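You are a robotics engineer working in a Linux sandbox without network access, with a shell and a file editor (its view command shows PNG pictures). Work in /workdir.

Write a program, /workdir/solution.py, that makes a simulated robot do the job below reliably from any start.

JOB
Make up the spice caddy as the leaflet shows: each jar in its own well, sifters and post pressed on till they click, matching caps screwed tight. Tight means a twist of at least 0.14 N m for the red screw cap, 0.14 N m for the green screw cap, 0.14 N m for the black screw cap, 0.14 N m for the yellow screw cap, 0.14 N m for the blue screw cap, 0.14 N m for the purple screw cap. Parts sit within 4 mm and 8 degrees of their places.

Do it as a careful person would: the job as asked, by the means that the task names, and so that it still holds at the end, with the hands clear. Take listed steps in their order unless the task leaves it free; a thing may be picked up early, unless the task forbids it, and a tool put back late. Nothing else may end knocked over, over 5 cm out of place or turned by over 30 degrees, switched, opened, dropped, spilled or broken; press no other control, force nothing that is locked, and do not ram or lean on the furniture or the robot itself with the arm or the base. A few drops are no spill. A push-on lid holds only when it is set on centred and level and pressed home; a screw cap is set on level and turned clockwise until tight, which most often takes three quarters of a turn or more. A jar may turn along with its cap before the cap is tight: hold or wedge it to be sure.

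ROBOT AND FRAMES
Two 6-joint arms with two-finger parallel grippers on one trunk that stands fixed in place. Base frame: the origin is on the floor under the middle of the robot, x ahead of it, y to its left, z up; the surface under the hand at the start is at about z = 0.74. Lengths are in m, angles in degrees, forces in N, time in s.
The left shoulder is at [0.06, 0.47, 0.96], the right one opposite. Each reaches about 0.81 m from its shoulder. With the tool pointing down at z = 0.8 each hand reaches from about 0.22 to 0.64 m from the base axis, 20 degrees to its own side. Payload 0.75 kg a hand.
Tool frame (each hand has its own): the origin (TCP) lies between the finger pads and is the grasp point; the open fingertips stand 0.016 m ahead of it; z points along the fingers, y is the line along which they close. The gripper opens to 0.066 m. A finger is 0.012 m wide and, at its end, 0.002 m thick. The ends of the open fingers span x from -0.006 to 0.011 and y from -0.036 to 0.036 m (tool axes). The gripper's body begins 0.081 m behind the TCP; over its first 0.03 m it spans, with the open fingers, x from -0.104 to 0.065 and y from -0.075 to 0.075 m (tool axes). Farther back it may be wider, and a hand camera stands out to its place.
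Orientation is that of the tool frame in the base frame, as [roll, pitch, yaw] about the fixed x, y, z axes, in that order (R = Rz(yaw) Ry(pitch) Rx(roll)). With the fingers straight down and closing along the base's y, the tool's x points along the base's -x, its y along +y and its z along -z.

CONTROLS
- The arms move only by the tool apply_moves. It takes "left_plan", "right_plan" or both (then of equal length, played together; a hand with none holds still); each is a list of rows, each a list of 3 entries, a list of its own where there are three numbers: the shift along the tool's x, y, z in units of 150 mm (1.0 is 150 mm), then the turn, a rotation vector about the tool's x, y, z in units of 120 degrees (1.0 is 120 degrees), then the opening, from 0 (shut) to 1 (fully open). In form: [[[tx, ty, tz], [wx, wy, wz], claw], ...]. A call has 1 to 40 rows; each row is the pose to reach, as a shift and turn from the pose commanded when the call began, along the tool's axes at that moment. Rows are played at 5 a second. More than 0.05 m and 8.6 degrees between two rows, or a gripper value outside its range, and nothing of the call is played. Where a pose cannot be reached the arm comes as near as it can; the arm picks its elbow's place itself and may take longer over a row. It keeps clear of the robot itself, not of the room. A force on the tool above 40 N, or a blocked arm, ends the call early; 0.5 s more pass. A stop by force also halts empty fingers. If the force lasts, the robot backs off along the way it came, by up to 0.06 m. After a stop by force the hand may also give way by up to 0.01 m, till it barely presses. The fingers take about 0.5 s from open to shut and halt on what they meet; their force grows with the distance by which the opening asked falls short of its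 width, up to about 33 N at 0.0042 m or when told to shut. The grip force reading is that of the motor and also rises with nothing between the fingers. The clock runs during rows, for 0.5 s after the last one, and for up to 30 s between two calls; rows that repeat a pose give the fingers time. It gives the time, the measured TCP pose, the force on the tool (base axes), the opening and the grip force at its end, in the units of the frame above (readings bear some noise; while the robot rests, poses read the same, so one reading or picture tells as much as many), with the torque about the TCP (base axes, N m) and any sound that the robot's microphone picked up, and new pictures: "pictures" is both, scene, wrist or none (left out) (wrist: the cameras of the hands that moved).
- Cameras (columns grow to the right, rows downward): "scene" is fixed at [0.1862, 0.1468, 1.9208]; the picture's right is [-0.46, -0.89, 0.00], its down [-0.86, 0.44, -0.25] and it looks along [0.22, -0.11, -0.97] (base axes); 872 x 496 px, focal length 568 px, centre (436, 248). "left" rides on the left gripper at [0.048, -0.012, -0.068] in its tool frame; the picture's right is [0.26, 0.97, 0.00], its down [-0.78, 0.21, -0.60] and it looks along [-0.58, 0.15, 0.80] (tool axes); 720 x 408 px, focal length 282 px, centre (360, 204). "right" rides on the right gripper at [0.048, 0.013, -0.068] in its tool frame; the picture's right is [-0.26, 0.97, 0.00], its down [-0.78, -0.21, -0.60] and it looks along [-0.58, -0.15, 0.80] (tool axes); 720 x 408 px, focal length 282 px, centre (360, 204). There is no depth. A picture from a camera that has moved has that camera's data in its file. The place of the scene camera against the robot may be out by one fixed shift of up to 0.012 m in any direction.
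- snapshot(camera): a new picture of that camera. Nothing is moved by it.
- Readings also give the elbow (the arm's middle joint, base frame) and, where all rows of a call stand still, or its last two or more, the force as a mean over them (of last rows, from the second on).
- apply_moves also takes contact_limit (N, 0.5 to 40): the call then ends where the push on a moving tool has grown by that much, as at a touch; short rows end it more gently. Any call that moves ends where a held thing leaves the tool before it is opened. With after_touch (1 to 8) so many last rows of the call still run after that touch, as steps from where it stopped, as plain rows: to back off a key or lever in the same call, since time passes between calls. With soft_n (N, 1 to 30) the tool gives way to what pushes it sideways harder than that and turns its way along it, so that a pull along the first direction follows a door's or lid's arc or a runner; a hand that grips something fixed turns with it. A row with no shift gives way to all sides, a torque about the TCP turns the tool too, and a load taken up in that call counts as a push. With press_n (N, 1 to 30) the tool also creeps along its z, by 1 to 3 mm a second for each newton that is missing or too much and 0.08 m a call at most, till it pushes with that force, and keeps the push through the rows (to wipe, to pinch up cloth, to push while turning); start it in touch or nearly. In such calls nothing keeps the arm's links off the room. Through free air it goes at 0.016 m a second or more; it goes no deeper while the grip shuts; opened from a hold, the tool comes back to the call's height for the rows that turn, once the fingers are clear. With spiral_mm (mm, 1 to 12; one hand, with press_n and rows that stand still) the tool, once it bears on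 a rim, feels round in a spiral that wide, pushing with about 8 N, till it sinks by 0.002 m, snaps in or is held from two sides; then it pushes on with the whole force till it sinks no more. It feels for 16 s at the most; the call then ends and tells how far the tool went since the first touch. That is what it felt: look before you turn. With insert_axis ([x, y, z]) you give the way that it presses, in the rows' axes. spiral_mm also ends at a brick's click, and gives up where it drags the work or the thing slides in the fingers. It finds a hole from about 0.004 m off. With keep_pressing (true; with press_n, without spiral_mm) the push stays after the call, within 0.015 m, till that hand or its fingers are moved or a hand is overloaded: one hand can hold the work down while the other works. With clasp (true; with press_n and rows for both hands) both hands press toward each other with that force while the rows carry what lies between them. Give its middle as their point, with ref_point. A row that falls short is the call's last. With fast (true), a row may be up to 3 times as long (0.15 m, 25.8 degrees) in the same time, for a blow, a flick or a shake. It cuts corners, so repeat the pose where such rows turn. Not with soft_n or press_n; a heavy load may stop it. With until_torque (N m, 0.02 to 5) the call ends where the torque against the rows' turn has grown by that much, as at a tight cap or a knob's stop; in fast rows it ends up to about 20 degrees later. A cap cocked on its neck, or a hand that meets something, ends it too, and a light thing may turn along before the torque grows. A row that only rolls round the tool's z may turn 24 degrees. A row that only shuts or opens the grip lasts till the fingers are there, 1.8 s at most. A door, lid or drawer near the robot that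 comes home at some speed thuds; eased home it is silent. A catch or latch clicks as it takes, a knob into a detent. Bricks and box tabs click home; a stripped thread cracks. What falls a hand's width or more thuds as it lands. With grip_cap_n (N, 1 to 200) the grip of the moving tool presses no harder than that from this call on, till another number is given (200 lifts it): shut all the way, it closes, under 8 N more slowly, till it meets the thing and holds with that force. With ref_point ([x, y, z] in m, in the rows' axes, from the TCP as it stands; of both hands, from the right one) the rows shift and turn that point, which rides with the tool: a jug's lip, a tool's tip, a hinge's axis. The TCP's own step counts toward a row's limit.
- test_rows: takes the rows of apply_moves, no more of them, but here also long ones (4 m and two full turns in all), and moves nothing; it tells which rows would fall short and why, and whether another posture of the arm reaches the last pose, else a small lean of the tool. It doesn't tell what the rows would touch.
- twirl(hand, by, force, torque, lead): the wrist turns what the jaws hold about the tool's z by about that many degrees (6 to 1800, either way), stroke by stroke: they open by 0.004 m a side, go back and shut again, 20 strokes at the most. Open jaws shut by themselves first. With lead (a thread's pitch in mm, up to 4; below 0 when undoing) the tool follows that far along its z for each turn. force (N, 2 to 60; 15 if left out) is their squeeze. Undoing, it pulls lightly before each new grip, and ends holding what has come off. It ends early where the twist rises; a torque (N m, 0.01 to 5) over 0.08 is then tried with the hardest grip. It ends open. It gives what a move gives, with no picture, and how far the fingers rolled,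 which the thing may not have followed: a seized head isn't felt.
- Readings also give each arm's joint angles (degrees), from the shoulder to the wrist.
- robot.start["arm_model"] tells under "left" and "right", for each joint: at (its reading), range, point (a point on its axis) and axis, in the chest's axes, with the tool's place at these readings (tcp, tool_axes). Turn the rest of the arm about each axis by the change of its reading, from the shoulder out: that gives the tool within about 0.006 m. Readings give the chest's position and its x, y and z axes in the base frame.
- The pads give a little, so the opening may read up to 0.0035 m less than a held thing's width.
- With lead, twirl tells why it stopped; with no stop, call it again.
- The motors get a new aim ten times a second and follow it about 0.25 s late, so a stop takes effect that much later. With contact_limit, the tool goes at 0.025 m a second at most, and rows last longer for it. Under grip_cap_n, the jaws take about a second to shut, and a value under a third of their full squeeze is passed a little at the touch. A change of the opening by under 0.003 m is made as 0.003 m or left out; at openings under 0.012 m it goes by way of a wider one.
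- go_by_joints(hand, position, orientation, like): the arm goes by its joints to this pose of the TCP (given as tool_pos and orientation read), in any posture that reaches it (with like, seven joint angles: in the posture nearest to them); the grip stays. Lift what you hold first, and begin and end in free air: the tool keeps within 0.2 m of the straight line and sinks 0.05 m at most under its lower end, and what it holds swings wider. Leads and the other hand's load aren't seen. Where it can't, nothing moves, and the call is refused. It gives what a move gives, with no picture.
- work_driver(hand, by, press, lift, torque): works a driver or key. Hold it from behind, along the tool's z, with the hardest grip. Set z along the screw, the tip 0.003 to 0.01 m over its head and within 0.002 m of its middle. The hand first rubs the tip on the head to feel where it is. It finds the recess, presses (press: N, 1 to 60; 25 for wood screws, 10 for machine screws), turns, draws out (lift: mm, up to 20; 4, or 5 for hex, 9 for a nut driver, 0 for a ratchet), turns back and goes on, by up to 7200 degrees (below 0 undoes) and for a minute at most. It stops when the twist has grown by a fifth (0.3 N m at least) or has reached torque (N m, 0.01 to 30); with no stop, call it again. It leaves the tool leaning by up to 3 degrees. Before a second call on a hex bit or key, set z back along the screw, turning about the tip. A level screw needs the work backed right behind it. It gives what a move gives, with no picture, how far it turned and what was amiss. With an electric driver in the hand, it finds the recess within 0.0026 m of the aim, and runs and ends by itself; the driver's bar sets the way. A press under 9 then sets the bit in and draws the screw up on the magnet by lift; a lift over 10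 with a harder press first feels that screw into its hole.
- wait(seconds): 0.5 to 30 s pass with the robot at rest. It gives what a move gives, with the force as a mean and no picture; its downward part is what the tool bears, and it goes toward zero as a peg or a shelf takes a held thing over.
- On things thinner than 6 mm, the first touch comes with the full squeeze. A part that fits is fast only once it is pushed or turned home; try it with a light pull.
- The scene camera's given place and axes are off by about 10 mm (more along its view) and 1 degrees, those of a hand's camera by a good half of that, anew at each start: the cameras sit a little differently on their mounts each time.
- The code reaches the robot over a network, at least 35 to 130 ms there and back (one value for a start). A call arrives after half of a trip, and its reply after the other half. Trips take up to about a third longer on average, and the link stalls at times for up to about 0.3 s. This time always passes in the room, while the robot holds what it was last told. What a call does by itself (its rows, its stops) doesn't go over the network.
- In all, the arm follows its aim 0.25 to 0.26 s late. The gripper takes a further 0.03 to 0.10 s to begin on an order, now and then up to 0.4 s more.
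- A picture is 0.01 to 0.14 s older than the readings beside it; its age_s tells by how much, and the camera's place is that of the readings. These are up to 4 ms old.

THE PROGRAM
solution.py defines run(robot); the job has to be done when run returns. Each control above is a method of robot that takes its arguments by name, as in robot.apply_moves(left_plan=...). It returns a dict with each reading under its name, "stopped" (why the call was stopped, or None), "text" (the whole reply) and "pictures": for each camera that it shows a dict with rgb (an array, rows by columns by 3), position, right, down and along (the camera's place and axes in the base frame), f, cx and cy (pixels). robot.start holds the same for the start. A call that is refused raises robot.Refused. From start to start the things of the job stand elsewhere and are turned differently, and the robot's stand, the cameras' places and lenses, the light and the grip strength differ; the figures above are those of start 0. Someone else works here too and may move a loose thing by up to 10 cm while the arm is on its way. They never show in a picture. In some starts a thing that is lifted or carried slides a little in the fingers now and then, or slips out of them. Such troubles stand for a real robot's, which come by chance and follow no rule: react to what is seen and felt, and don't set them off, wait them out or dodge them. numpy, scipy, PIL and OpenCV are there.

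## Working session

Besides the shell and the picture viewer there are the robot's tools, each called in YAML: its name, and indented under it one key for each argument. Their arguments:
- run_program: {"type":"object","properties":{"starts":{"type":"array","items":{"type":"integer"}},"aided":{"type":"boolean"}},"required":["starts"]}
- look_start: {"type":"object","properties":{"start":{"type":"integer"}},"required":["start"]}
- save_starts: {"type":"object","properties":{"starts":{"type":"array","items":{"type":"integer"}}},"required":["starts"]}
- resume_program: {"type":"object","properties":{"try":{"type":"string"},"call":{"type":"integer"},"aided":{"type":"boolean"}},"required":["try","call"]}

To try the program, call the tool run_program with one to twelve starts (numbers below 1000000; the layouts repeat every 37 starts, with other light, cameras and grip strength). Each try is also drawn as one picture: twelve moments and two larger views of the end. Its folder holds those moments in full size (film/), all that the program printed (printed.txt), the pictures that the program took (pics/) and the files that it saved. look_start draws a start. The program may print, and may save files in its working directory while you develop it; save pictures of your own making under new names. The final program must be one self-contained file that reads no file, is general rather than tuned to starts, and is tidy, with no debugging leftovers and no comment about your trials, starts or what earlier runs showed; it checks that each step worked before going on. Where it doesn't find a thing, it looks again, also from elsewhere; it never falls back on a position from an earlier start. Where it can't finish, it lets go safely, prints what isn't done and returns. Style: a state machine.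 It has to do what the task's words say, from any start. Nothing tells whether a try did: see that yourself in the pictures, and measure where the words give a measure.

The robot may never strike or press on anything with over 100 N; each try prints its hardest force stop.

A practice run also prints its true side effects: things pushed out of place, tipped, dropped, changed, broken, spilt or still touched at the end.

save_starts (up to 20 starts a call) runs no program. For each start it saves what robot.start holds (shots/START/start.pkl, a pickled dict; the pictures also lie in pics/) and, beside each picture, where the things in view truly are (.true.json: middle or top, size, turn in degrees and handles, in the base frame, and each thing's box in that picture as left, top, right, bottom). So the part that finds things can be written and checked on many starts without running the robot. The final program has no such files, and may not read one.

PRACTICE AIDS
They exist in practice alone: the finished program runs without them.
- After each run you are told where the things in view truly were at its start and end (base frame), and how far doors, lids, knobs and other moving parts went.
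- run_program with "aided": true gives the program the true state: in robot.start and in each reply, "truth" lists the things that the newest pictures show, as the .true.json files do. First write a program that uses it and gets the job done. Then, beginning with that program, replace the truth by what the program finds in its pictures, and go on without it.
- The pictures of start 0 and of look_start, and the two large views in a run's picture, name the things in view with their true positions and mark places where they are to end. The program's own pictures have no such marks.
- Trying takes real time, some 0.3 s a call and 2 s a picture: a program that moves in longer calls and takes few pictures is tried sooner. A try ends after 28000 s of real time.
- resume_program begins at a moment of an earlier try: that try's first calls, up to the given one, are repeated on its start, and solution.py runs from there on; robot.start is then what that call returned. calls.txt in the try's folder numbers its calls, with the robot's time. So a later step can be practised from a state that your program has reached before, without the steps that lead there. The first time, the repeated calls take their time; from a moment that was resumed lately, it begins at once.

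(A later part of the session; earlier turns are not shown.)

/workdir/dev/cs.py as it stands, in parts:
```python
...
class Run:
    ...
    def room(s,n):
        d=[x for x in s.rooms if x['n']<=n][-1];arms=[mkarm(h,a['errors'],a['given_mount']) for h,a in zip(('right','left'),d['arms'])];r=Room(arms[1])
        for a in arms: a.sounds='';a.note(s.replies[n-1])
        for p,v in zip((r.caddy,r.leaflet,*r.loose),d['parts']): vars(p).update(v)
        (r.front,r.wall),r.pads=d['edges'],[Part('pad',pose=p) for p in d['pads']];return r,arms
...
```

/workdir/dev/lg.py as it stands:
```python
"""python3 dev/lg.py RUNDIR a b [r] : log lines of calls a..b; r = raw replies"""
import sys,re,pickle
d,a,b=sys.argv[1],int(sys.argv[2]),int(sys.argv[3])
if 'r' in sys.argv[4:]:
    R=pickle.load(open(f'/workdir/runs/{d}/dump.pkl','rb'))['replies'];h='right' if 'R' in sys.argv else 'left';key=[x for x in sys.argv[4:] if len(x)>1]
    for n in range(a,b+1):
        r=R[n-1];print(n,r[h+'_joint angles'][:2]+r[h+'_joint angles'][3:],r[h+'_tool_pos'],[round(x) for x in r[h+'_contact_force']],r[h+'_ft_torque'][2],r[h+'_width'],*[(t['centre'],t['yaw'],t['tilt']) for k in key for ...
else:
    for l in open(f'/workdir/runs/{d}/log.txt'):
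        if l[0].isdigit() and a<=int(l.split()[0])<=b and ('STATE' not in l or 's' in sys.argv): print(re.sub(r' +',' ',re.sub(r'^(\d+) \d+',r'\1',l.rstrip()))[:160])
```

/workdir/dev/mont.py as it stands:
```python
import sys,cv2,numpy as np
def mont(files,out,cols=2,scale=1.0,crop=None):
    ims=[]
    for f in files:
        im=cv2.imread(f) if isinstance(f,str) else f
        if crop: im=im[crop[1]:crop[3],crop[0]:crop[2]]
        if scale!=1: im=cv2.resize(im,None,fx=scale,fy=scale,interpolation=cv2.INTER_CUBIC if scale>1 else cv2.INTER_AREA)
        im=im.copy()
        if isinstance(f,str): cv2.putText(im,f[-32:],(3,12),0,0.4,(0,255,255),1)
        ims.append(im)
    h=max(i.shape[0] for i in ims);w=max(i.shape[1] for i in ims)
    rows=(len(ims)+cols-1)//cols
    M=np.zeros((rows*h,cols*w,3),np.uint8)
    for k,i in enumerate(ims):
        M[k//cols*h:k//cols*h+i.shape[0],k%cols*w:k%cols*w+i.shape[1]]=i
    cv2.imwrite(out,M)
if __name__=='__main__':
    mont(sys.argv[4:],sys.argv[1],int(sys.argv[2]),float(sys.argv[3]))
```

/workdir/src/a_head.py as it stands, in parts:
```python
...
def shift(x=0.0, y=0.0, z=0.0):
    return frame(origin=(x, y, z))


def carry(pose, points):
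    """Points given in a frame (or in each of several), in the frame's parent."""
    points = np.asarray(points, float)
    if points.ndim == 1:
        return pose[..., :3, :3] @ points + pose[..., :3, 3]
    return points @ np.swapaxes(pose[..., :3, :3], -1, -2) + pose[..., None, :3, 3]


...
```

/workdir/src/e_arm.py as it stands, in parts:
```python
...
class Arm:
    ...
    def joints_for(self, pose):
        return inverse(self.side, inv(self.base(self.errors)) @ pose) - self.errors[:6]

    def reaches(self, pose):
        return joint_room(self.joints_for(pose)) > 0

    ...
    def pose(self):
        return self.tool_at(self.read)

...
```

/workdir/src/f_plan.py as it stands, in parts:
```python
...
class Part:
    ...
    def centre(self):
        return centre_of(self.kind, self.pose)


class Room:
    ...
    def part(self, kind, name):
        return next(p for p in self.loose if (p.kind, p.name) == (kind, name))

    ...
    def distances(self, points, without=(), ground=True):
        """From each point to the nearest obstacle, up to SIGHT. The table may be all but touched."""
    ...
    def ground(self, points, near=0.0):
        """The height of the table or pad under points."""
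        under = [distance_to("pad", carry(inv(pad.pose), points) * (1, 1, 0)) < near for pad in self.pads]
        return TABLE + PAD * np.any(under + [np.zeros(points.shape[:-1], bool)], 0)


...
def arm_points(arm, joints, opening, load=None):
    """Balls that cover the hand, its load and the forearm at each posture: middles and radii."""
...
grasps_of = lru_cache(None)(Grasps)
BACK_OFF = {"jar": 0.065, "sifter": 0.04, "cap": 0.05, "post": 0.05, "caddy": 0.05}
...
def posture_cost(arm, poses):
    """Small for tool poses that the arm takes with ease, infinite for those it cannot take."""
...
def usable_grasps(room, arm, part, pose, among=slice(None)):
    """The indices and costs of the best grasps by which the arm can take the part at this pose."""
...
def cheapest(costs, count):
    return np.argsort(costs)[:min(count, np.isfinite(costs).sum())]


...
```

View /workdir/v/q.png

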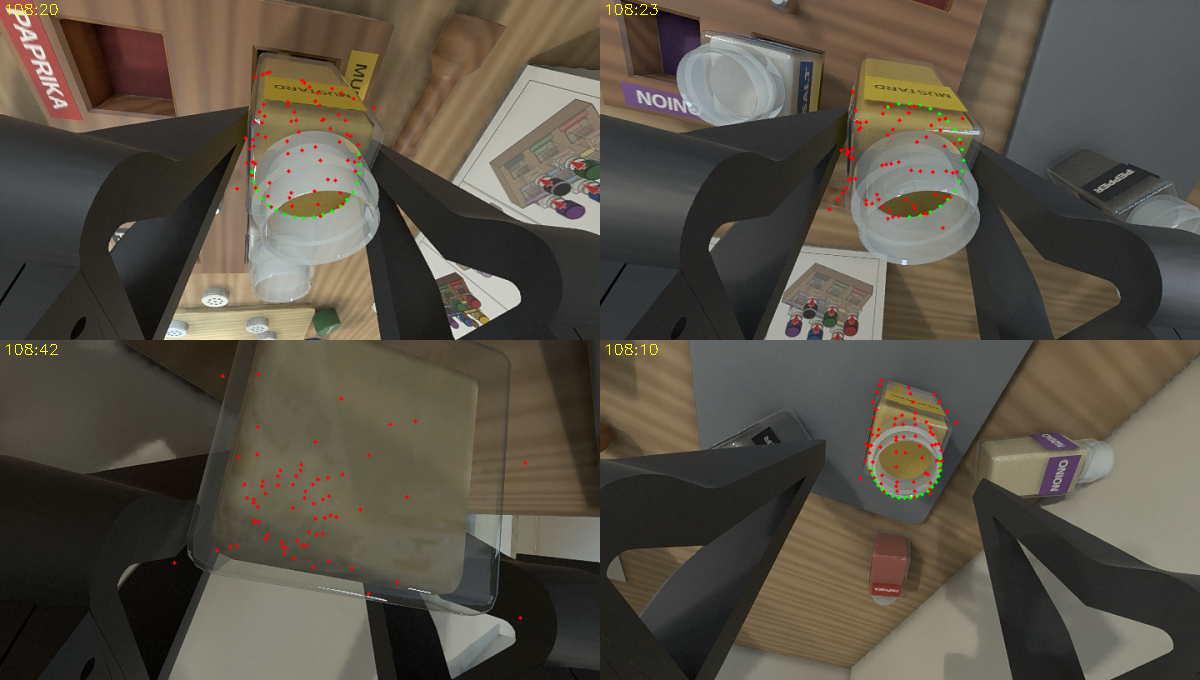

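```bash
cd /workdir
python3 dev/lg.py 019_start110 85 440 s | grep -v "creep\|STATE take\|STATE appr\|STATE choose\|STATE deliv\|STATE plan\|STATE release\|update caddy\|route" | cut -c1-135 | head -120
```

```text
85 update paprika jar p0.0/0.0 o0.72/67 w2 [0.3218 0.1495 0.7907] t1.3 err[ 0 1 -1] tt0 #0 moved [ 2.5 0.1 -1.2]
92 grip 0.043
94 hold paprika jar p1.0/1.0 o0.79/38 w1 [0.3221 0.1507 0.8154] t0.4 err[-1 2 -1] tt0 #1 slid [ 0.3 1.4 0.5 -1.5 0.4 -0.6] 0.043
94 STATE put_down paprika jar left
96 hold paprika jar p1.0/1.0 o0.84/38 w1 [0.3798 0.4972 0.8217] t1.6 err[-3 3 -1] tt1 #2 slid [ 0.4 0.3 -0.1 -0. 0.2 -0. ] 0.043
104 update paprika jar p0.0/0.0 o0.54/23 w1 [0.3823 0.4989 0.8031] t0.5 err[-6 2 1] tt0 #3 moved [-0.7 -0.5 1.1]
104 STATE make_room paprika jar left
104 berth [0.429 0.155] pepper jar thyme jar mustard sifter
104 plans mustard sifter [(5.1, 'right', 10, False), (4.2, 'left', 0, False)]
108 update mustard sifter p2.0/2.0 o0.76/70 w2 [0.3547 0.0409 0.7454] t0.3 err[ 1 2 -1] tt0 #4 moved [ 0.2 0.1 -0.6]
116 grip 0.0367
118 hold mustard sifter p1.0/1.0 o0.83/25 w1 [0.355 0.0423 0.7691] t0.2 err[0 2 0] tt0 #5 slid [ 0.8 0.3 0.3 -1.4 0.3 -0.8] 0.0367
118 STATE put_down mustard sifter left
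120 hold mustard sifter p1.0/1.0 o0.83/25 w1 [0.342 0.3972 0.7824] t1.1 err[-3 2 -1] tt1 #6 slid [ 0.4 -0.2 0.1 0.1 0. -0.1] 0.0367
130 update mustard sifter p1.0/1.0 o0.72/34 w1 [0.3443 0.3996 0.7557] t0.6 err[-3 3 0] tt0 #7 moved [-0.1 -0. -0.3]
130 STATE make_room mustard sifter left
130 berth [0.429 0.155] pepper jar thyme jar
130 plans pepper jar []
130 plans thyme jar []
130 plans salt jar [(4.2, 'left', 0, False)]
134 update salt jar p0.9/1.0 o0.70/66 w2 [0.4526 0.3764 0.8014] t1.9 err[-2 2 -1] tt0 #8 moved [ 1.4 -2. -0.6]
141 grip 0.0428
143 hold salt jar p1.0/1.0 o0.77/39 w1 [0.451 0.3774 0.8249] t1.0 err[-2 3 -1] tt0 #10 slid [-1.1 2.6 -1.1 -1.3 0.3 1.2] 0.0428
143 STATE put_down salt jar left
145 hold salt jar p1.0/1.0 o0.82/39 w1 [0.6409 0.483 0.8088] t1.6 err[-3 5 -1] tt1 #12 slid [ 0.5 0.2 0. -0.1 0.1 0.1] 0.0428
153 update salt jar p0.9/1.0 o0.62/24 w1 [0.6431 0.48 0.7902] t0.5 err[-3 5 -2] tt0 #13 moved [ 1.2 0.4 -1.8]
153 STATE make_room salt jar left
153 berth [0.429 0.155] pepper jar thyme jar
153 plans thyme jar []
153 plans pepper jar []
153 TROUBLE thyme jar there is no way to take the thyme jar
153 STATE recover thyme jar left
156 STATE make_room thyme jar left
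156 berth [0.429 0.155] pepper jar thyme jar
156 plans pepper jar []
156 plans thyme jar []
156 plans post [(7.0, 'left', 60, False)]
160 update post p0.0/0.0 o0.69/151 w2 [0.6444 0.3536 0.7582] t86.5 #14 moved [ 3. -1. -1.]
169 grip 0.0144
171 hold post p0.0/0.0 o0.73/26 w1 [0.642 0.3535 0.7819] t83.7 #15 slid [-1.7 3. -0.6 1.8 1. -2.4] 0.0144
171 STATE put_down post left
173 hold post p0.0/0.0 o0.76/25 w1 [0.427 0.4166 0.8507] t1.5 #16 slid [-0.1 0.3 -0.1 0.4 -0. -0.6] 0.0144
184 update post p0.0/0.0 o0.70/77 w1 [0.4219 0.4159 0.8204] t0.1 #17 moved [-4.3 -3.3 -1.8]
184 STATE make_room post left
184 berth [0.429 0.155] thyme jar
184 plans thyme jar []
184 plans pepper jar []
184 TROUBLE thyme jar there is no way to take the thyme jar
184 STATE recover thyme jar left
186 STATE make_room thyme jar left
186 berth [0.429 0.155]
186 plans caddy [(1.4, 'left', 0, True)]
196 grip 0.0344
196 STATE slide caddy left
206 plans salt jar [(0.4, 'left', 0, True)]
210 update salt jar p1.0/1.0 o0.61/67 w1 [0.6432 0.4807 0.7898] t0.4 err[-3 6 -2] tt0 #20 moved [-0.2 0.1 -0.4]
212 update salt jar p1.0/1.0 o0.70/66 w2 [0.6427 0.4788 0.791 ] t1.2 err[-3 4 -1] tt0 #21 moved [-0.3 -2.8 1.3]
226 grip 0.0428
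228 hold salt jar p1.0/1.0 o0.85/36 w1 [0.6406 0.4802 0.8154] t0.7 err[-4 5 -1] tt0 #23 slid [ 0.9 -0.2 -0.2 -0.6 0.6 -1.2] 0.0428
228 STATE insert salt jar left
237 hold salt jar p1.0/1.0 o0.85/36 w1 [0.4781 0.1462 0.8461] t0.3 err[-1 3 -1] tt1 #27 slid [ 0.3 0.4 0.3 -0.2 -0.1 0.2] 0.0428
252 STATE check salt jar left
256 update salt jar p0.0/0.0 o0.66/42 w2 [0.4741 0.1456 0.7987] t4.6 err[-4 4 -3] tt0 #28 moved [-6.3 0.1 -2.1]
256 check salt jar aside 6.0 high -2.8 tilt 4.6 False
256 plans salt jar [(0.4, 'left', 0, True)]
260 update salt jar p0.8/1.0 o0.71/67 w1 [0.4781 0.1454 0.7983] t0.7 err[ 0 3 -4] tt0 #29 moved [ 7.5 0.3 -0.6]
262 update salt jar p0.9/1.0 o0.62/66 w1 [0.4765 0.1444 0.7997] t0.9 err[-1 2 -2] tt0 #30 moved [-1.8 -1.2 1.4]
265 update salt jar p1.9/2.0 o0.75/113 w3 [0.4768 0.1455 0.8014] t0.3 err[-1 3 -1] tt0 #31 moved [1.2 0.8 1.7]
274 grip 0.0428
276 hold salt jar p1.0/1.0 o0.86/38 w1 [0.4761 0.1462 0.8202] t1.3 err[ 0 3 -1] tt0 #32 slid [ 0.9 0.8 -0.6 -1.6 0.5 -1.9] 0.0428
276 STATE insert salt jar left
282 hold salt jar p1.0/1.0 o0.85/36 w1 [0.4725 0.146 0.8467] t0.3 err[ 0 3 -1] tt1 #34 slid [ 0.1 -0.5 0. 0.1 0. -0.1] 0.0428
299 STATE check salt jar left
303 update salt jar p2.0/2.0 o0.66/57 w2 [0.474 0.1443 0.8 ] t0.7 err[ 0 3 -2] tt0 #35 moved [ 0.8 0.7 -1.5]
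303 check salt jar aside 1.1 high -1.7 tilt 0.7 False
303 plans mustard jar [(3.4, 'left', 0, False)]
307 update mustard jar p0.0/0.0 o0.70/66 w2 [0.4907 0.4773 0.8013] t1.2 err[-3 3 -1] tt0 #36 moved [ 0.9 -5.3 -0.7]
314 grip 0.0428
316 hold mustard jar p0.9/1.0 o0.88/36 w1 [0.4898 0.4772 0.8249] t1.0 err[-3 3 -1] tt0 #37 slid [ 0.3 1.4 0.3 -0.4 0.3 0.4] 0.0428
316 STATE put_down mustard jar left
318 hold mustard jar p0.9/1.0 o0.88/36 w1 [0.5022 0.4803 0.8268] t0.4 err[-4 4 -1] tt1 #38 slid [ 0.4 0.2 -0. -0.1 0.2 0.1] 0.0428
326 update mustard jar p0.0/0.0 o0.67/19 w1 [0.5037 0.4794 0.8027] t0.1 err[-5 2 1] tt0 #39 moved [ 1.1 -0.4 0.7]
326 plans mustard jar [(3.3, 'left', 0, False)]
330 update mustard jar p0.0/0.0 o0.82/67 w2 [0.5055 0.4806 0.8013] t1.3 err[-4 4 -1] tt0 #40 moved [ 2.8 1.5 -1.4]
337 grip 0.0428
339 hold mustard jar p1.0/1.0 o0.86/38 w1 [0.5044 0.481 0.8256] t1.1 err[-4 4 -1] tt0 #41 slid [ 0.5 2.2 -0.3 0. 0.4 1.4] 0.0428
339 STATE put_down mustard jar left
341 hold mustard jar p0.9/1.0 o0.84/38 w1 [0.5231 0.3982 0.8238] t1.1 err[-3 4 -1] tt1 #42 slid [ 0.2 1.1 0. -0.1 -0. 3.6] 0.0428
343 hold mustard jar p0.9/1.0 o0.84/38 w1 [0.5231 0.3992 0.824 ] t0.5 err[-3 4 -1] tt2 #43 slid [ 0. 0.1 0. -0. -0. 0. ] 0.0428
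351 update mustard jar p0.0/0.0 o0.54/23 w1 [0.5206 0.3987 0.8052] t0.6 err[-5 1 3] tt0 #44 moved [-2. -1.3 3.2]
351 plans mustard jar [(3.3, 'left', 0, False)]
355 update mustard jar p0.0/0.0 o0.75/67 w2 [0.5226 0.4014 0.8029] t2.3 err[-3 3 1] tt0 #45 moved [ 3.6 3.6 -2.2]
365 grip 0.0428
367 hold mustard jar p0.9/1.0 o0.86/38 w1 [0.5214 0.4013 0.8233] t1.5 err[-3 4 -1] tt0 #46 slid [ 1. 3.6 0.4 -1.1 0.5 1.5] 0.0428
367 STATE put_down mustard jar left
369 hold mustard jar p0.6/1.0 o0.74/38 w1 [0.5011 0.5008 0.8251] t0.7 err[-4 4 -1] tt0 #47 slid [-0.4 0. -0.6 0.1 0.2 -0.1] 0.0428
377 update mustard jar p0.0/0.0 o0.64/23 w1 [0.5013 0.499 0.8033] t0.5 err[-6 3 1] tt0 #48 moved [-1. -0.9 1.3]
377 plans mustard jar [(3.4, 'left', 0, False)]
381 update mustard jar p0.0/0.0 o0.66/66 w2 [0.5034 0.4999 0.8018] t1.4 err[-4 4 0] tt0 #49 moved [ 2.9 1.6 -1.5]
389 grip 0.043
391 hold mustard jar p0.5/1.0 o0.74/38 w1 [0.5038 0.5011 0.8233] t1.1 err[-4 4 -1] tt1 #50 slid [ 1.7 2.4 -1. -1. 1.1 0.4] 0.043
391 STATE put_down mustard jar left
393 hold mustard jar p1.0/1.0 o0.86/38 w1 [0.5436 0.4606 0.8261] t0.8 err[-3 5 -1] tt1 #51 slid [ 0.9 -0.1 1. -0.1 -0.2 0. ] 0.043
403 update mustard jar p0.0/0.0 o0.48/23 w1 [0.5448 0.4604 0.8067] t0.7 err[-2 3 5] tt0 #52 moved [-0.4 0.4 -1. ]
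403 plans onion jar [(13.5, 'left', 105, False)]
408 update onion jar p2.0/2.0 o0.93/64 w2 [0.2837 0.6102 0.7615] t91.2 err[-4 1 0] tt90 #53 moved [ 1.1 -1.5 0.9]
420 grip 0.0428
422 hold onion jar p0.5/0.5 o0.78/22 w1 [0.2841 0.6123 0.789 ] t90.0 err[-5 1 0] tt90 #54 slid [ 1.2 0.7 0.4 0.9 -0.1 -0.9] 0.0428
422 STATE put_down onion jar left
423 !! None stopped in row 4 (left hand): the held thing left the tool; the commanded pose is now the measured one
423 TROUBLE onion jar stopped in row 4 (left hand): the held thing left the tool; the commanded pose is now the measured one
423 STATE recover onion jar left
427 STATE search onion jar left
428 resync [-0.6 -0.6 -0.3 -0.7 -3.5 1.8]
430 short [ 0.9 -52.1 38. -19.3 -12.5 48.8] time: 686.7
430 TROUBLE onion jar the arm fell short
430 STATE recover onion jar left
432 STATE search onion jar left
440 found onion jar p4.0/4.0 o0.94/122 w4 [0.2656 0.5998 0.761 ] t90.4 err[-5 1 -1] tt90 #-1
440 plans mustard jar [(3.3, 'left', 0, False)]
```

```bash
cd /workdir && grep -A22 " room " runs/019_start110/log.txt | head -24; ls runs/019_start110/film | head -20; cat dev/r4.py; python3 -c "
import cv2,glob
f=sorted(glob.glob('runs/019_start110/pics/*scene.png'))[0];im=cv2.imread(f);print(f,im.shape);cv2.imwrite('v/q.png',cv2.resize(im[120:400,150:620],None,fx=2.4,fy=2.4,interpolation=cv2.INTER_CUBIC))"
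```

```text
81 167 room [0.244 0.697] 2 [0.712 0.032] 
      caddy [0.514 0.103 0.758] t0 err[0 3 0] tt0
      onion jar [0.283 0.612 0.762] t90 err[-5  3  0] tt90
      salt jar [0.452 0.377 0.802] t0 err[-3  3  0] tt0
      mustard jar [0.49  0.482 0.802] t0 err[-4  8  0] tt0
      pepper jar [0.529 0.26  0.784] t60 err[-2  3  0] tt60
      thyme jar [0.474 0.26  0.786] t56 err[-2  2  0] tt57
      paprika jar [0.32  0.149 0.792] t0 err[-2  1  0] tt0
      onion sifter [ 0.556 -0.154  0.756] t0 err[-39 -75  10] tt0
      salt sifter [ 0.596 -0.075  0.746] t0 err[1 4 0] tt0
      mustard sifter [0.355 0.041 0.746] t0 err[1 2 0] tt0
      pepper sifter [ 0.302 -0.077  0.746] t0 err[1 1 0] tt0
      thyme sifter [ 0.747 -0.347  0.746] t0 err[4 6 0] tt0
      paprika sifter [ 0.421 -0.359  0.754] t27 err[4 3 0] tt27
      onion cap [ 0.575 -0.411  0.753] t0
      salt cap [ 0.425 -0.093  0.753] t0
      mustard cap [ 0.5   -0.315  0.763] t0 err[4 4 0] tt0
      pepper cap [ 0.636 -0.228  0.759] t19 err[2 5 0] tt17
      thyme cap [ 0.337 -0.401  0.753] t0 err[5 2 0] tt0
      paprika cap [ 0.363 -0.189  0.763] t0 err[3 2 0] tt0
81 167 found post p0.0/0.0 o0.87/553 w9 [0.6415 0.3545 0.7608] t85.2 #-1
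81 167 STATE choose caddy left
81 167 STATE make_room caddy left
00_0s.png
01_53s.png
02_106s.png
03_199s.png
04_306s.png
05_478s.png
06_779s.png
07_961s.png
08_1184s.png
09_1455s.png
10_1796s.png
11_2207s.png
exec(open('/workdir/dev/cs.py').read())
for s,n,k,nm in ((100,1494,'cap','PAPRIKA'),(101,742,'sifter','PEPPER')):
    R=Run(f'018_start{s}');room,arms=R.room(n);p=room.part(k,nm);arm=arms[0];G=grasps_of(k);print(s,p.centre.round(3),'leaflet',room.leaflet.pose[:2,3].round(3),deg(yaw_of(room.leaflet.pose)).round(),'r',norm((p.centre-arm.shoulder)[:2]).round(3),[(q.pose[:2,3].round(3),deg(yaw_of(q.pose)).round()) for q in room.pads])
    P=p.pose@G.poses;B=P@shift(z=-BACK_OFF[k]);c=np.where(arm.reaches(B),G.costs+posture_cost(arm,P),np.inf);ch=cheapest(c,12);print(np.isfinite(c).sum(),usable_grasps(room,arm,p,p.pose))
    for i in ch:
        q=arm.joints_for(P[[i]]);pts,r=arm_points(arm,q,G.openings[i]);d=room.distances(pts,[p],False)-r;j=d.argmin()
        print(G.pitches[i],c[i].round(1),'clear',d.min().round(4),carry(inv(P[i]),pts[0,j]).round(3),'above',(pts[...,2]-r-room.ground(pts,.005)).min().round(4),deg(q[0]).round())
runs/019_start110/pics/000_scene.png (496, 872, 3)
```

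View /workdir/v/q.png

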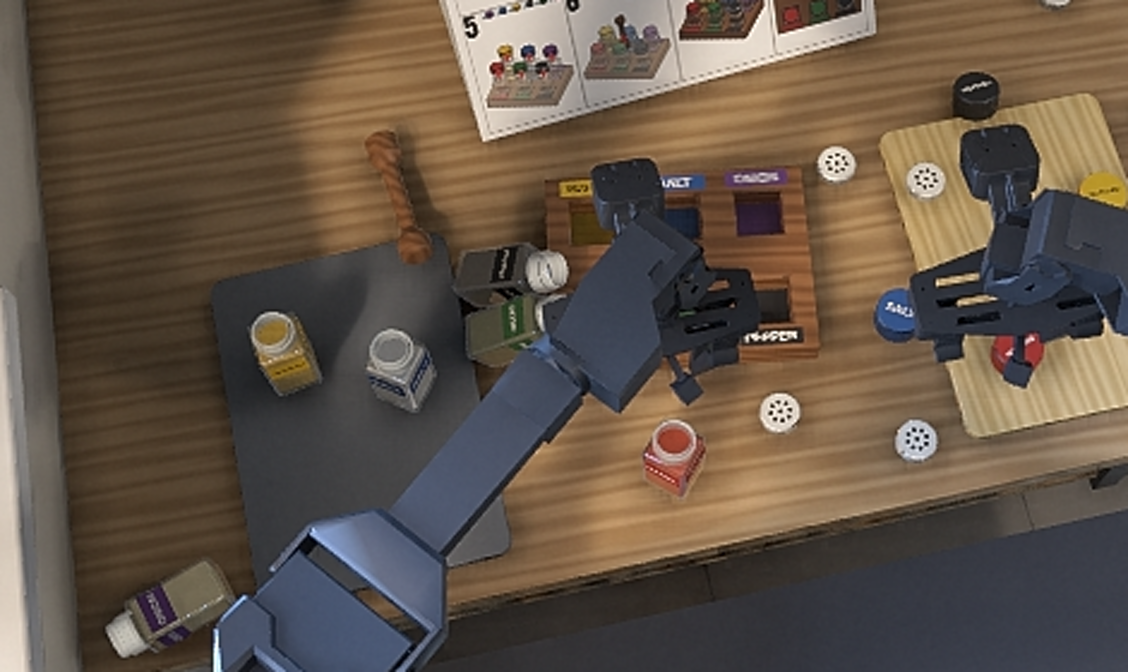

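```bash
cd /workdir && cat > dev/r4.py <<'EOF'
"""python3 dev/r4.py RUNDIR CALL KIND NAME [r] : why no grasp"""
exec(open('/workdir/dev/cs.py').read())
d,n,k,nm=sys.argv[1:5]
R=Run(d);room,arms=R.room(int(n));p=room.part(k,nm);arm=arms['r' not in sys.argv[5:]];G=grasps_of(k);print(p.centre.round(3),'r',norm((p.centre-arm.shoulder)[:2]).round(3),p.pose[:3,:3].round(2).tolist())
P=p.pose@G.poses;B=P@shift(z=-BACK_OFF[k]);c=np.where(arm.reaches(B),G.costs+posture_cost(arm,P),np.inf);ch=cheapest(c,200);print(np.isfinite(c).sum(),[x[:5] for x in usable_grasps(room,arm,p,p.pose)]);out=[]
for i in ch:
    q=arm.joints_for(P[[i]]);pts,r=arm_points(arm,q,G.openings[i]);d=room.distances(pts,[p],False)-r;j=d.argmin()
    out.append((-d.min(),i,G.pitches[i],G.openings[i].round(3),c[i].round(1),'clear',d.min().round(4),carry(inv(P[i]),pts[0,j]).round(3),'above',(pts[...,2]-r-room.ground(pts,.005)).min().round(4)))
for o in sorted(out)[:6]: print(*o[1:])
EOF
python3 dev/r4.py 019_start110 153 jar THYME; python3 dev/r4.py 019_start110 153 jar PEPPER; python3 dev/lg.py 019_start110 419 433 r onion\ jar; python3 dev/lg.py 019_start112 405 470 s | cut -c1-150 | head -50
```

```text
[0.474 0.26  0.786] r 0.464 [[-0.99, -0.07, -0.11], [0.13, -0.56, -0.82], [0.0, -0.83, 0.56]]
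128 [array([], dtype=int64), array([], dtype=float64)]
337 120 0.054 7.3 clear -0.0054 [-0.    -0.041 -0.008] above -0.0152
225 120 0.054 7.5 clear -0.0054 [ 0.     0.041 -0.008] above 0.0043
219 105 0.054 6.0 clear -0.0059 [ 0.     0.041 -0.008] above 0.0262
343 105 0.054 5.8 clear -0.0059 [-0.    -0.041 -0.008] above 0.0196
195 45 0.054 3.6 clear -0.0065 [0.    0.036 0.001] above 0.027
367 45 0.054 6.3 clear -0.0066 [ 0.    -0.036  0.001] above 0.0263
[0.529 0.26  0.784] r 0.514 [[-0.94, -0.17, -0.3], [0.35, -0.47, -0.81], [0.0, -0.86, 0.5]]
120 [array([], dtype=int64), array([], dtype=float64)]
217 105 0.054 5.7 clear -0.0023 [ 0.    -0.036  0.001] above 0.0257
345 105 0.054 5.7 clear -0.0023 [0.    0.036 0.001] above 0.0286
211 90 0.054 4.9 clear -0.0026 [ 0.    -0.036  0.001] above 0.0239
351 90 0.054 4.8 clear -0.0026 [0.    0.036 0.001] above 0.0259
357 75 0.054 4.4 clear -0.0041 [ 0.015  0.037 -0.008] above 0.0247
205 75 0.054 4.5 clear -0.0041 [-0.015 -0.037 -0.008] above 0.0237
419 [-23.3, 16.3, 141.3, -33.8, 23.4, -61.9] [0.2856, 0.6154, 0.7592] [0, 0, 2] 0.07 0.0659 ([0.288, 0.609, 0.762], -71.0, 90)
420 [-23.2, 16.3, 141.4, -34.8, 23.1, -61.0] [0.2858, 0.6156, 0.759] [1, -1, 6] 0.06 0.0428 ([0.288, 0.609, 0.762], 19.0, 90)
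421 [-23.4, 10.1, 141.5, -28.9, 27.8, -67.6] [0.287, 0.617, 0.7868] [2, 1, -4] 0.0 0.0428 ([0.289, 0.61, 0.789], 27.0, 90)
422 [-23.4, 10.0, 141.5, -29.1, 27.8, -67.4] [0.2872, 0.6173, 0.7872] [3, 2, -5] -0.01 0.0428 ([0.289, 0.611, 0.789], 30.0, 90)
423 [-21.8, 2.1, 140.1, -7.1, 48.3, -65.3] [0.2565, 0.5681, 0.8247] [0, 0, 0] -0.03 0.0 ([0.271, 0.599, 0.762], -50.0, 90)
424 [-21.9, 4.5, 140.3, -12.2, 44.0, -67.8] [0.2607, 0.5823, 0.8136] [1, 0, 2] 0.07 0.0 ([0.271, 0.599, 0.762], -50.0, 90)
425 [-21.9, 4.5, 140.3, -12.1, 44.0, -68.0] [0.2604, 0.5822, 0.8136] [1, -1, -2] 0.02 0.0 ([0.271, 0.599, 0.762], -50.0, 90)
426 [-21.9, 4.5, 140.3, -12.3, 43.8, -67.7] [0.261, 0.5827, 0.8136] [1, 2, -1] -0.04 0.0121 ([0.271, 0.599, 0.762], -50.0, 90)
427 [-21.9, 4.5, 140.3, -12.1, 43.8, -67.9] [0.2611, 0.5824, 0.8135] [2, 1, -2] 0.05 0.0661 ([0.271, 0.599, 0.762], -50.0, 90)
428 [-11.4, -51.1, 161.9, 14.0, 63.0, -24.4] [0.1741, 0.4492, 0.8944] [2, 3, 1] -0.09 0.0661 ([0.271, 0.599, 0.762], -50.0, 90)
429 [-11.4, -51.1, 162.0, 14.0, 63.0, -24.3] [0.1741, 0.4491, 0.8943] [2, 2, 2] -0.09 0.0661 ([0.271, 0.599, 0.762], -50.0, 90)
430 [-11.2, -51.1, 162.0, 13.8, 64.2, -23.7] [0.1697, 0.448, 0.8939] [2, 1, -3] -0.14 0.0661 ([0.271, 0.599, 0.762], -50.0, 90)
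431 [-11.1, -50.9, 161.8, 13.8, 64.3, -23.7] [0.1697, 0.448, 0.8941] [2, -1, -2] 0.0 0.0661 ([0.271, 0.599, 0.762], -50.0, 90)
432 [-11.1, -50.9, 161.8, 13.8, 64.4, -23.7] [0.1697, 0.448, 0.8942] [2, -1, -2] 0.03 0.0661 ([0.271, 0.599, 0.762], -50.0, 90)
433 [-9.4, -6.8, 132.9, -14.6, 71.1, -56.3] [0.2598, 0.5514, 0.9023] [-3, 0, -1] 0.06 0.0661 ([0.271, 0.599, 0.762], -50.0, 90)
405 creep 10.1/3.3 7.5/2.3 5.8/2.3 5.0/3.1 2.4/0.5 1.1/0.5 [-1. 2. -0.]
408 creep 5.4/1.0 2.9/1.6 -0.9/1.2 [-2. 4. -1.]
411 creep 13.3/0.7 4.9/0.5 0.8/0.4 [-2. 3. 2.]
411 STATE release thyme jar left
415 STATE check thyme jar left
419 update thyme jar p1.0/1.0 o0.69/71 w2 [0.3462 0.1181 0.8009] t0.5 err[ 5 0 -1] tt0 #53 moved [-0.9 -1.1 -0.8]
419 check thyme jar aside 1.0 high -1.1 tilt 0.5 False
419 STATE choose thyme jar left
419 STATE plan paprika jar left
419 plans paprika jar [(10.1, 'left', 120, False)]
419 STATE approach paprika jar left
423 update paprika jar p0.8/1.0 o0.83/48 w2 [0.7086 0.45 0.7627] t89.0 err[6 1 1] tt90 #54 moved [ 0.2 1.5 -0. ]
424 STATE take paprika jar left
432 creep 38.4/3.1 17.2/3.2 8.2/2.4 3.7/2.8 1.7/0.9 -0.5/1.9 -0.6/1.8 -0.7/0.9 [-8. 0. 3.]
433 grip 0.0
433 TROUBLE paprika jar the fingers did not close on the paprika jar
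433 STATE recover paprika jar left
438 STATE choose paprika jar left
438 STATE plan paprika jar left
438 plans paprika jar [(10.1, 'left', 120, False)]
438 STATE approach paprika jar left
443 update paprika jar p0.0/2.0 o0.00/0 w0 [0.7086 0.45 0.7627] t89.0 err[-59 -29 1] tt90 #56 moved [ 0. 0. -0.]
445 update paprika jar p0.0/3.0 o0.00/0 w0 [0.7086 0.45 0.7627] t89.0 err[-59 -29 1] tt90 #58 moved [ 0. 0. -0.]
447 update paprika jar p0.0/3.0 o0.05/15 w0 [0.718 0.4553 0.7631] t88.8 err[-50 -24 1] tt90 #60 moved [7.9 9.4 0.2]
450 update paprika jar p0.0/5.0 o0.05/15 w0 [0.718 0.4553 0.7631] t88.8 err[-50 -24 1] tt90 #62 moved [7.9 9.4 0.2]
453 update paprika jar p0.0/6.0 o0.05/15 w0 [0.718 0.4553 0.7631] t88.8 err[-50 -24 1] tt90 #64 moved [7.9 9.4 0.2]
453 TROUBLE paprika jar the paprika jar is not where it was
453 STATE recover paprika jar left
455 STATE choose paprika jar left
455 STATE search paprika jar left
463 found paprika jar p3.0/3.0 o0.85/106 w4 [0.7729 0.4803 0.7634] t88.8 err[5 1 1] tt90 #-1
463 STATE choose paprika jar left
463 STATE plan paprika jar left
463 plans paprika jar []
463 TROUBLE paprika jar there is no way to take the paprika jar
463 STATE recover paprika jar left
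465 STATE choose paprika jar left
465 STATE plan paprika jar left
465 plans paprika jar []
465 TROUBLE paprika jar there is no way to take the paprika jar
465 STATE recover paprika jar left
467 STATE choose paprika jar left
467 STATE plan paprika jar left
467 plans paprika jar []
467 TROUBLE paprika jar there is no way to take the paprika jar
467 STATE recover paprika jar left
469 STATE choose paprika jar left
469 STATE plan paprika jar left
469 plans paprika jar []
469 TROUBLE paprika jar there is no way to take the paprika jar
```

```bash
cd /workdir
python3 dev/lg.py 019_start112 423 438 r paprika\ jar; grep -n "^ *4[23][0-9][^0-9]" runs/019_start110/calls.txt | sed -n 9,12p | cut -c1-300; grep -A14 "short \[" runs/019_start110/log.txt | head -16; grep -h "short \[" runs/01[89]*/log.txt; grep -h -c resync runs/019*/log.txt
```

```text
423 [8.2, 48.9, 66.2, -23.4, 43.1, 44.9] [0.6774, 0.4359, 0.8102] [-8, 1, 1] -0.02 0.0659 ([0.703, 0.449, 0.762], 24.0, 90)
424 [8.2, 48.9, 66.2, -23.4, 43.1, 44.9] [0.6775, 0.4359, 0.8103] [-8, 2, 2] -0.01 0.0659 ([0.703, 0.449, 0.762], 24.0, 90)
425 [7.5, 52.4, 63.4, -24.3, 40.4, 43.7] [0.6914, 0.4403, 0.7932] [-9, 1, 2] 0.08 0.0659 ([0.764, 0.482, 0.762], 25.0, 90)
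426 [7.0, 56.3, 59.4, -24.0, 40.2, 42.8] [0.7008, 0.4446, 0.7746] [-10, 0, 2] 0.08 0.0659 ([0.764, 0.482, 0.762], 25.0, 90)
427 [6.7, 58.1, 57.2, -23.6, 40.3, 42.2] [0.7062, 0.4465, 0.7676] [-10, 1, 3] 0.04 0.0659 ([0.764, 0.482, 0.762], 25.0, 90)
428 [6.5, 58.8, 56.6, -23.5, 40.4, 42.1] [0.7067, 0.4482, 0.763] [-10, 1, 2] 0.09 0.0659 ([0.764, 0.482, 0.762], 25.0, 90)
429 [6.5, 59.4, 55.6, -24.1, 40.4, 42.4] [0.7096, 0.4492, 0.7625] [-9, 1, 2] -0.03 0.0659 ([0.764, 0.482, 0.762], 25.0, 90)
430 [6.5, 60.1, 54.7, -23.5, 41.1, 41.8] [0.7103, 0.4487, 0.7602] [-10, 0, 2] 0.04 0.0659 ([0.764, 0.482, 0.762], 25.0, 90)
431 [6.4, 60.1, 54.6, -23.4, 41.0, 41.8] [0.7109, 0.4487, 0.7604] [-4, 1, 2] -0.02 0.0659 ([0.764, 0.482, 0.762], 25.0, 90)
432 [6.4, 60.1, 54.6, -23.9, 41.4, 42.5] [0.7099, 0.4506, 0.7602] [-8, 0, 3] -0.11 0.0659 ([0.764, 0.482, 0.762], 25.0, 90)
433 [6.4, 60.1, 54.5, -24.1, 41.5, 42.8] [0.7102, 0.4514, 0.7603] [-8, 1, 2] 0.03 0.0 ([0.768, 0.479, 0.762], 31.0, 90)
434 [6.4, 60.2, 54.5, -23.0, 41.7, 42.8] [0.7087, 0.4495, 0.7592] [-7, 1, 1] 0.0 0.0 ([0.768, 0.479, 0.762], 31.0, 90)
435 [6.4, 60.2, 54.5, -22.2, 41.9, 42.7] [0.7075, 0.4481, 0.7581] [-6, 3, 3] 0.03 0.0 ([0.768, 0.479, 0.762], 31.0, 90)
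436 [6.5, 60.2, 54.5, -22.1, 41.7, 42.7] [0.7082, 0.4467, 0.7581] [-4, 1, 2] 0.0 0.0119 ([0.768, 0.479, 0.762], 31.0, 90)
437 [8.4, 48.8, 66.6, -22.4, 42.1, 44.9] [0.6778, 0.4308, 0.8086] [9, 0, -3] -0.04 0.0121 ([0.768, 0.479, 0.762], 31.0, 90)
438 [8.4, 48.6, 67.0, -22.2, 41.8, 44.9] [0.677, 0.4301, 0.8085] [11, -1, -3] 0.03 0.0661 ([0.768, 0.479, 0.762], 31.0, 90)
428:428 685.0 s apply_moves
429:429 685.8 s apply_moves
430:430 686.7 s apply_moves
431:431 687.5 s apply_moves
430 687 short [  0.9 -52.1  38.  -19.3 -12.5  48.8] time: 686.7
left_tool_pos: [0.1697, 0.448, 0.8939]
left_orientation: [-169.8, 9.1, 173.8]
left_contact_force: [1.5, 1.3, -2.6]
left_ft_torque: [-0.02, -0.13, -0.14]
left_width: 0.0661
left_gripper_force: 0.0
left_joint angles: [-11.2, -51.1, 0.0, 162.0, 13.8, 64.2, -23.7]
left_elbow: [-0.132, 0.4319
430 687 TROUBLE onion jar the arm fell short
430 687 STATE recover onion jar left
432 688 STATE choose onion jar left
432 688 STATE search onion jar left
440 704 found onion jar p4.0/4.0 o0.94/122 w4 [0.2656 0.5998 0.761 ] t90.4 err[-5  1 -1] tt90 #-1
440 704 STATE choose onion jar left
163 313 short [ 0.1 -4.1  7.3 -0.  -5.2 -0.2] time: 313.2
430 687 short [  0.9 -52.1  38.  -19.3 -12.5  48.8] time: 686.7
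0
1
1
2
1
2
3
0
```

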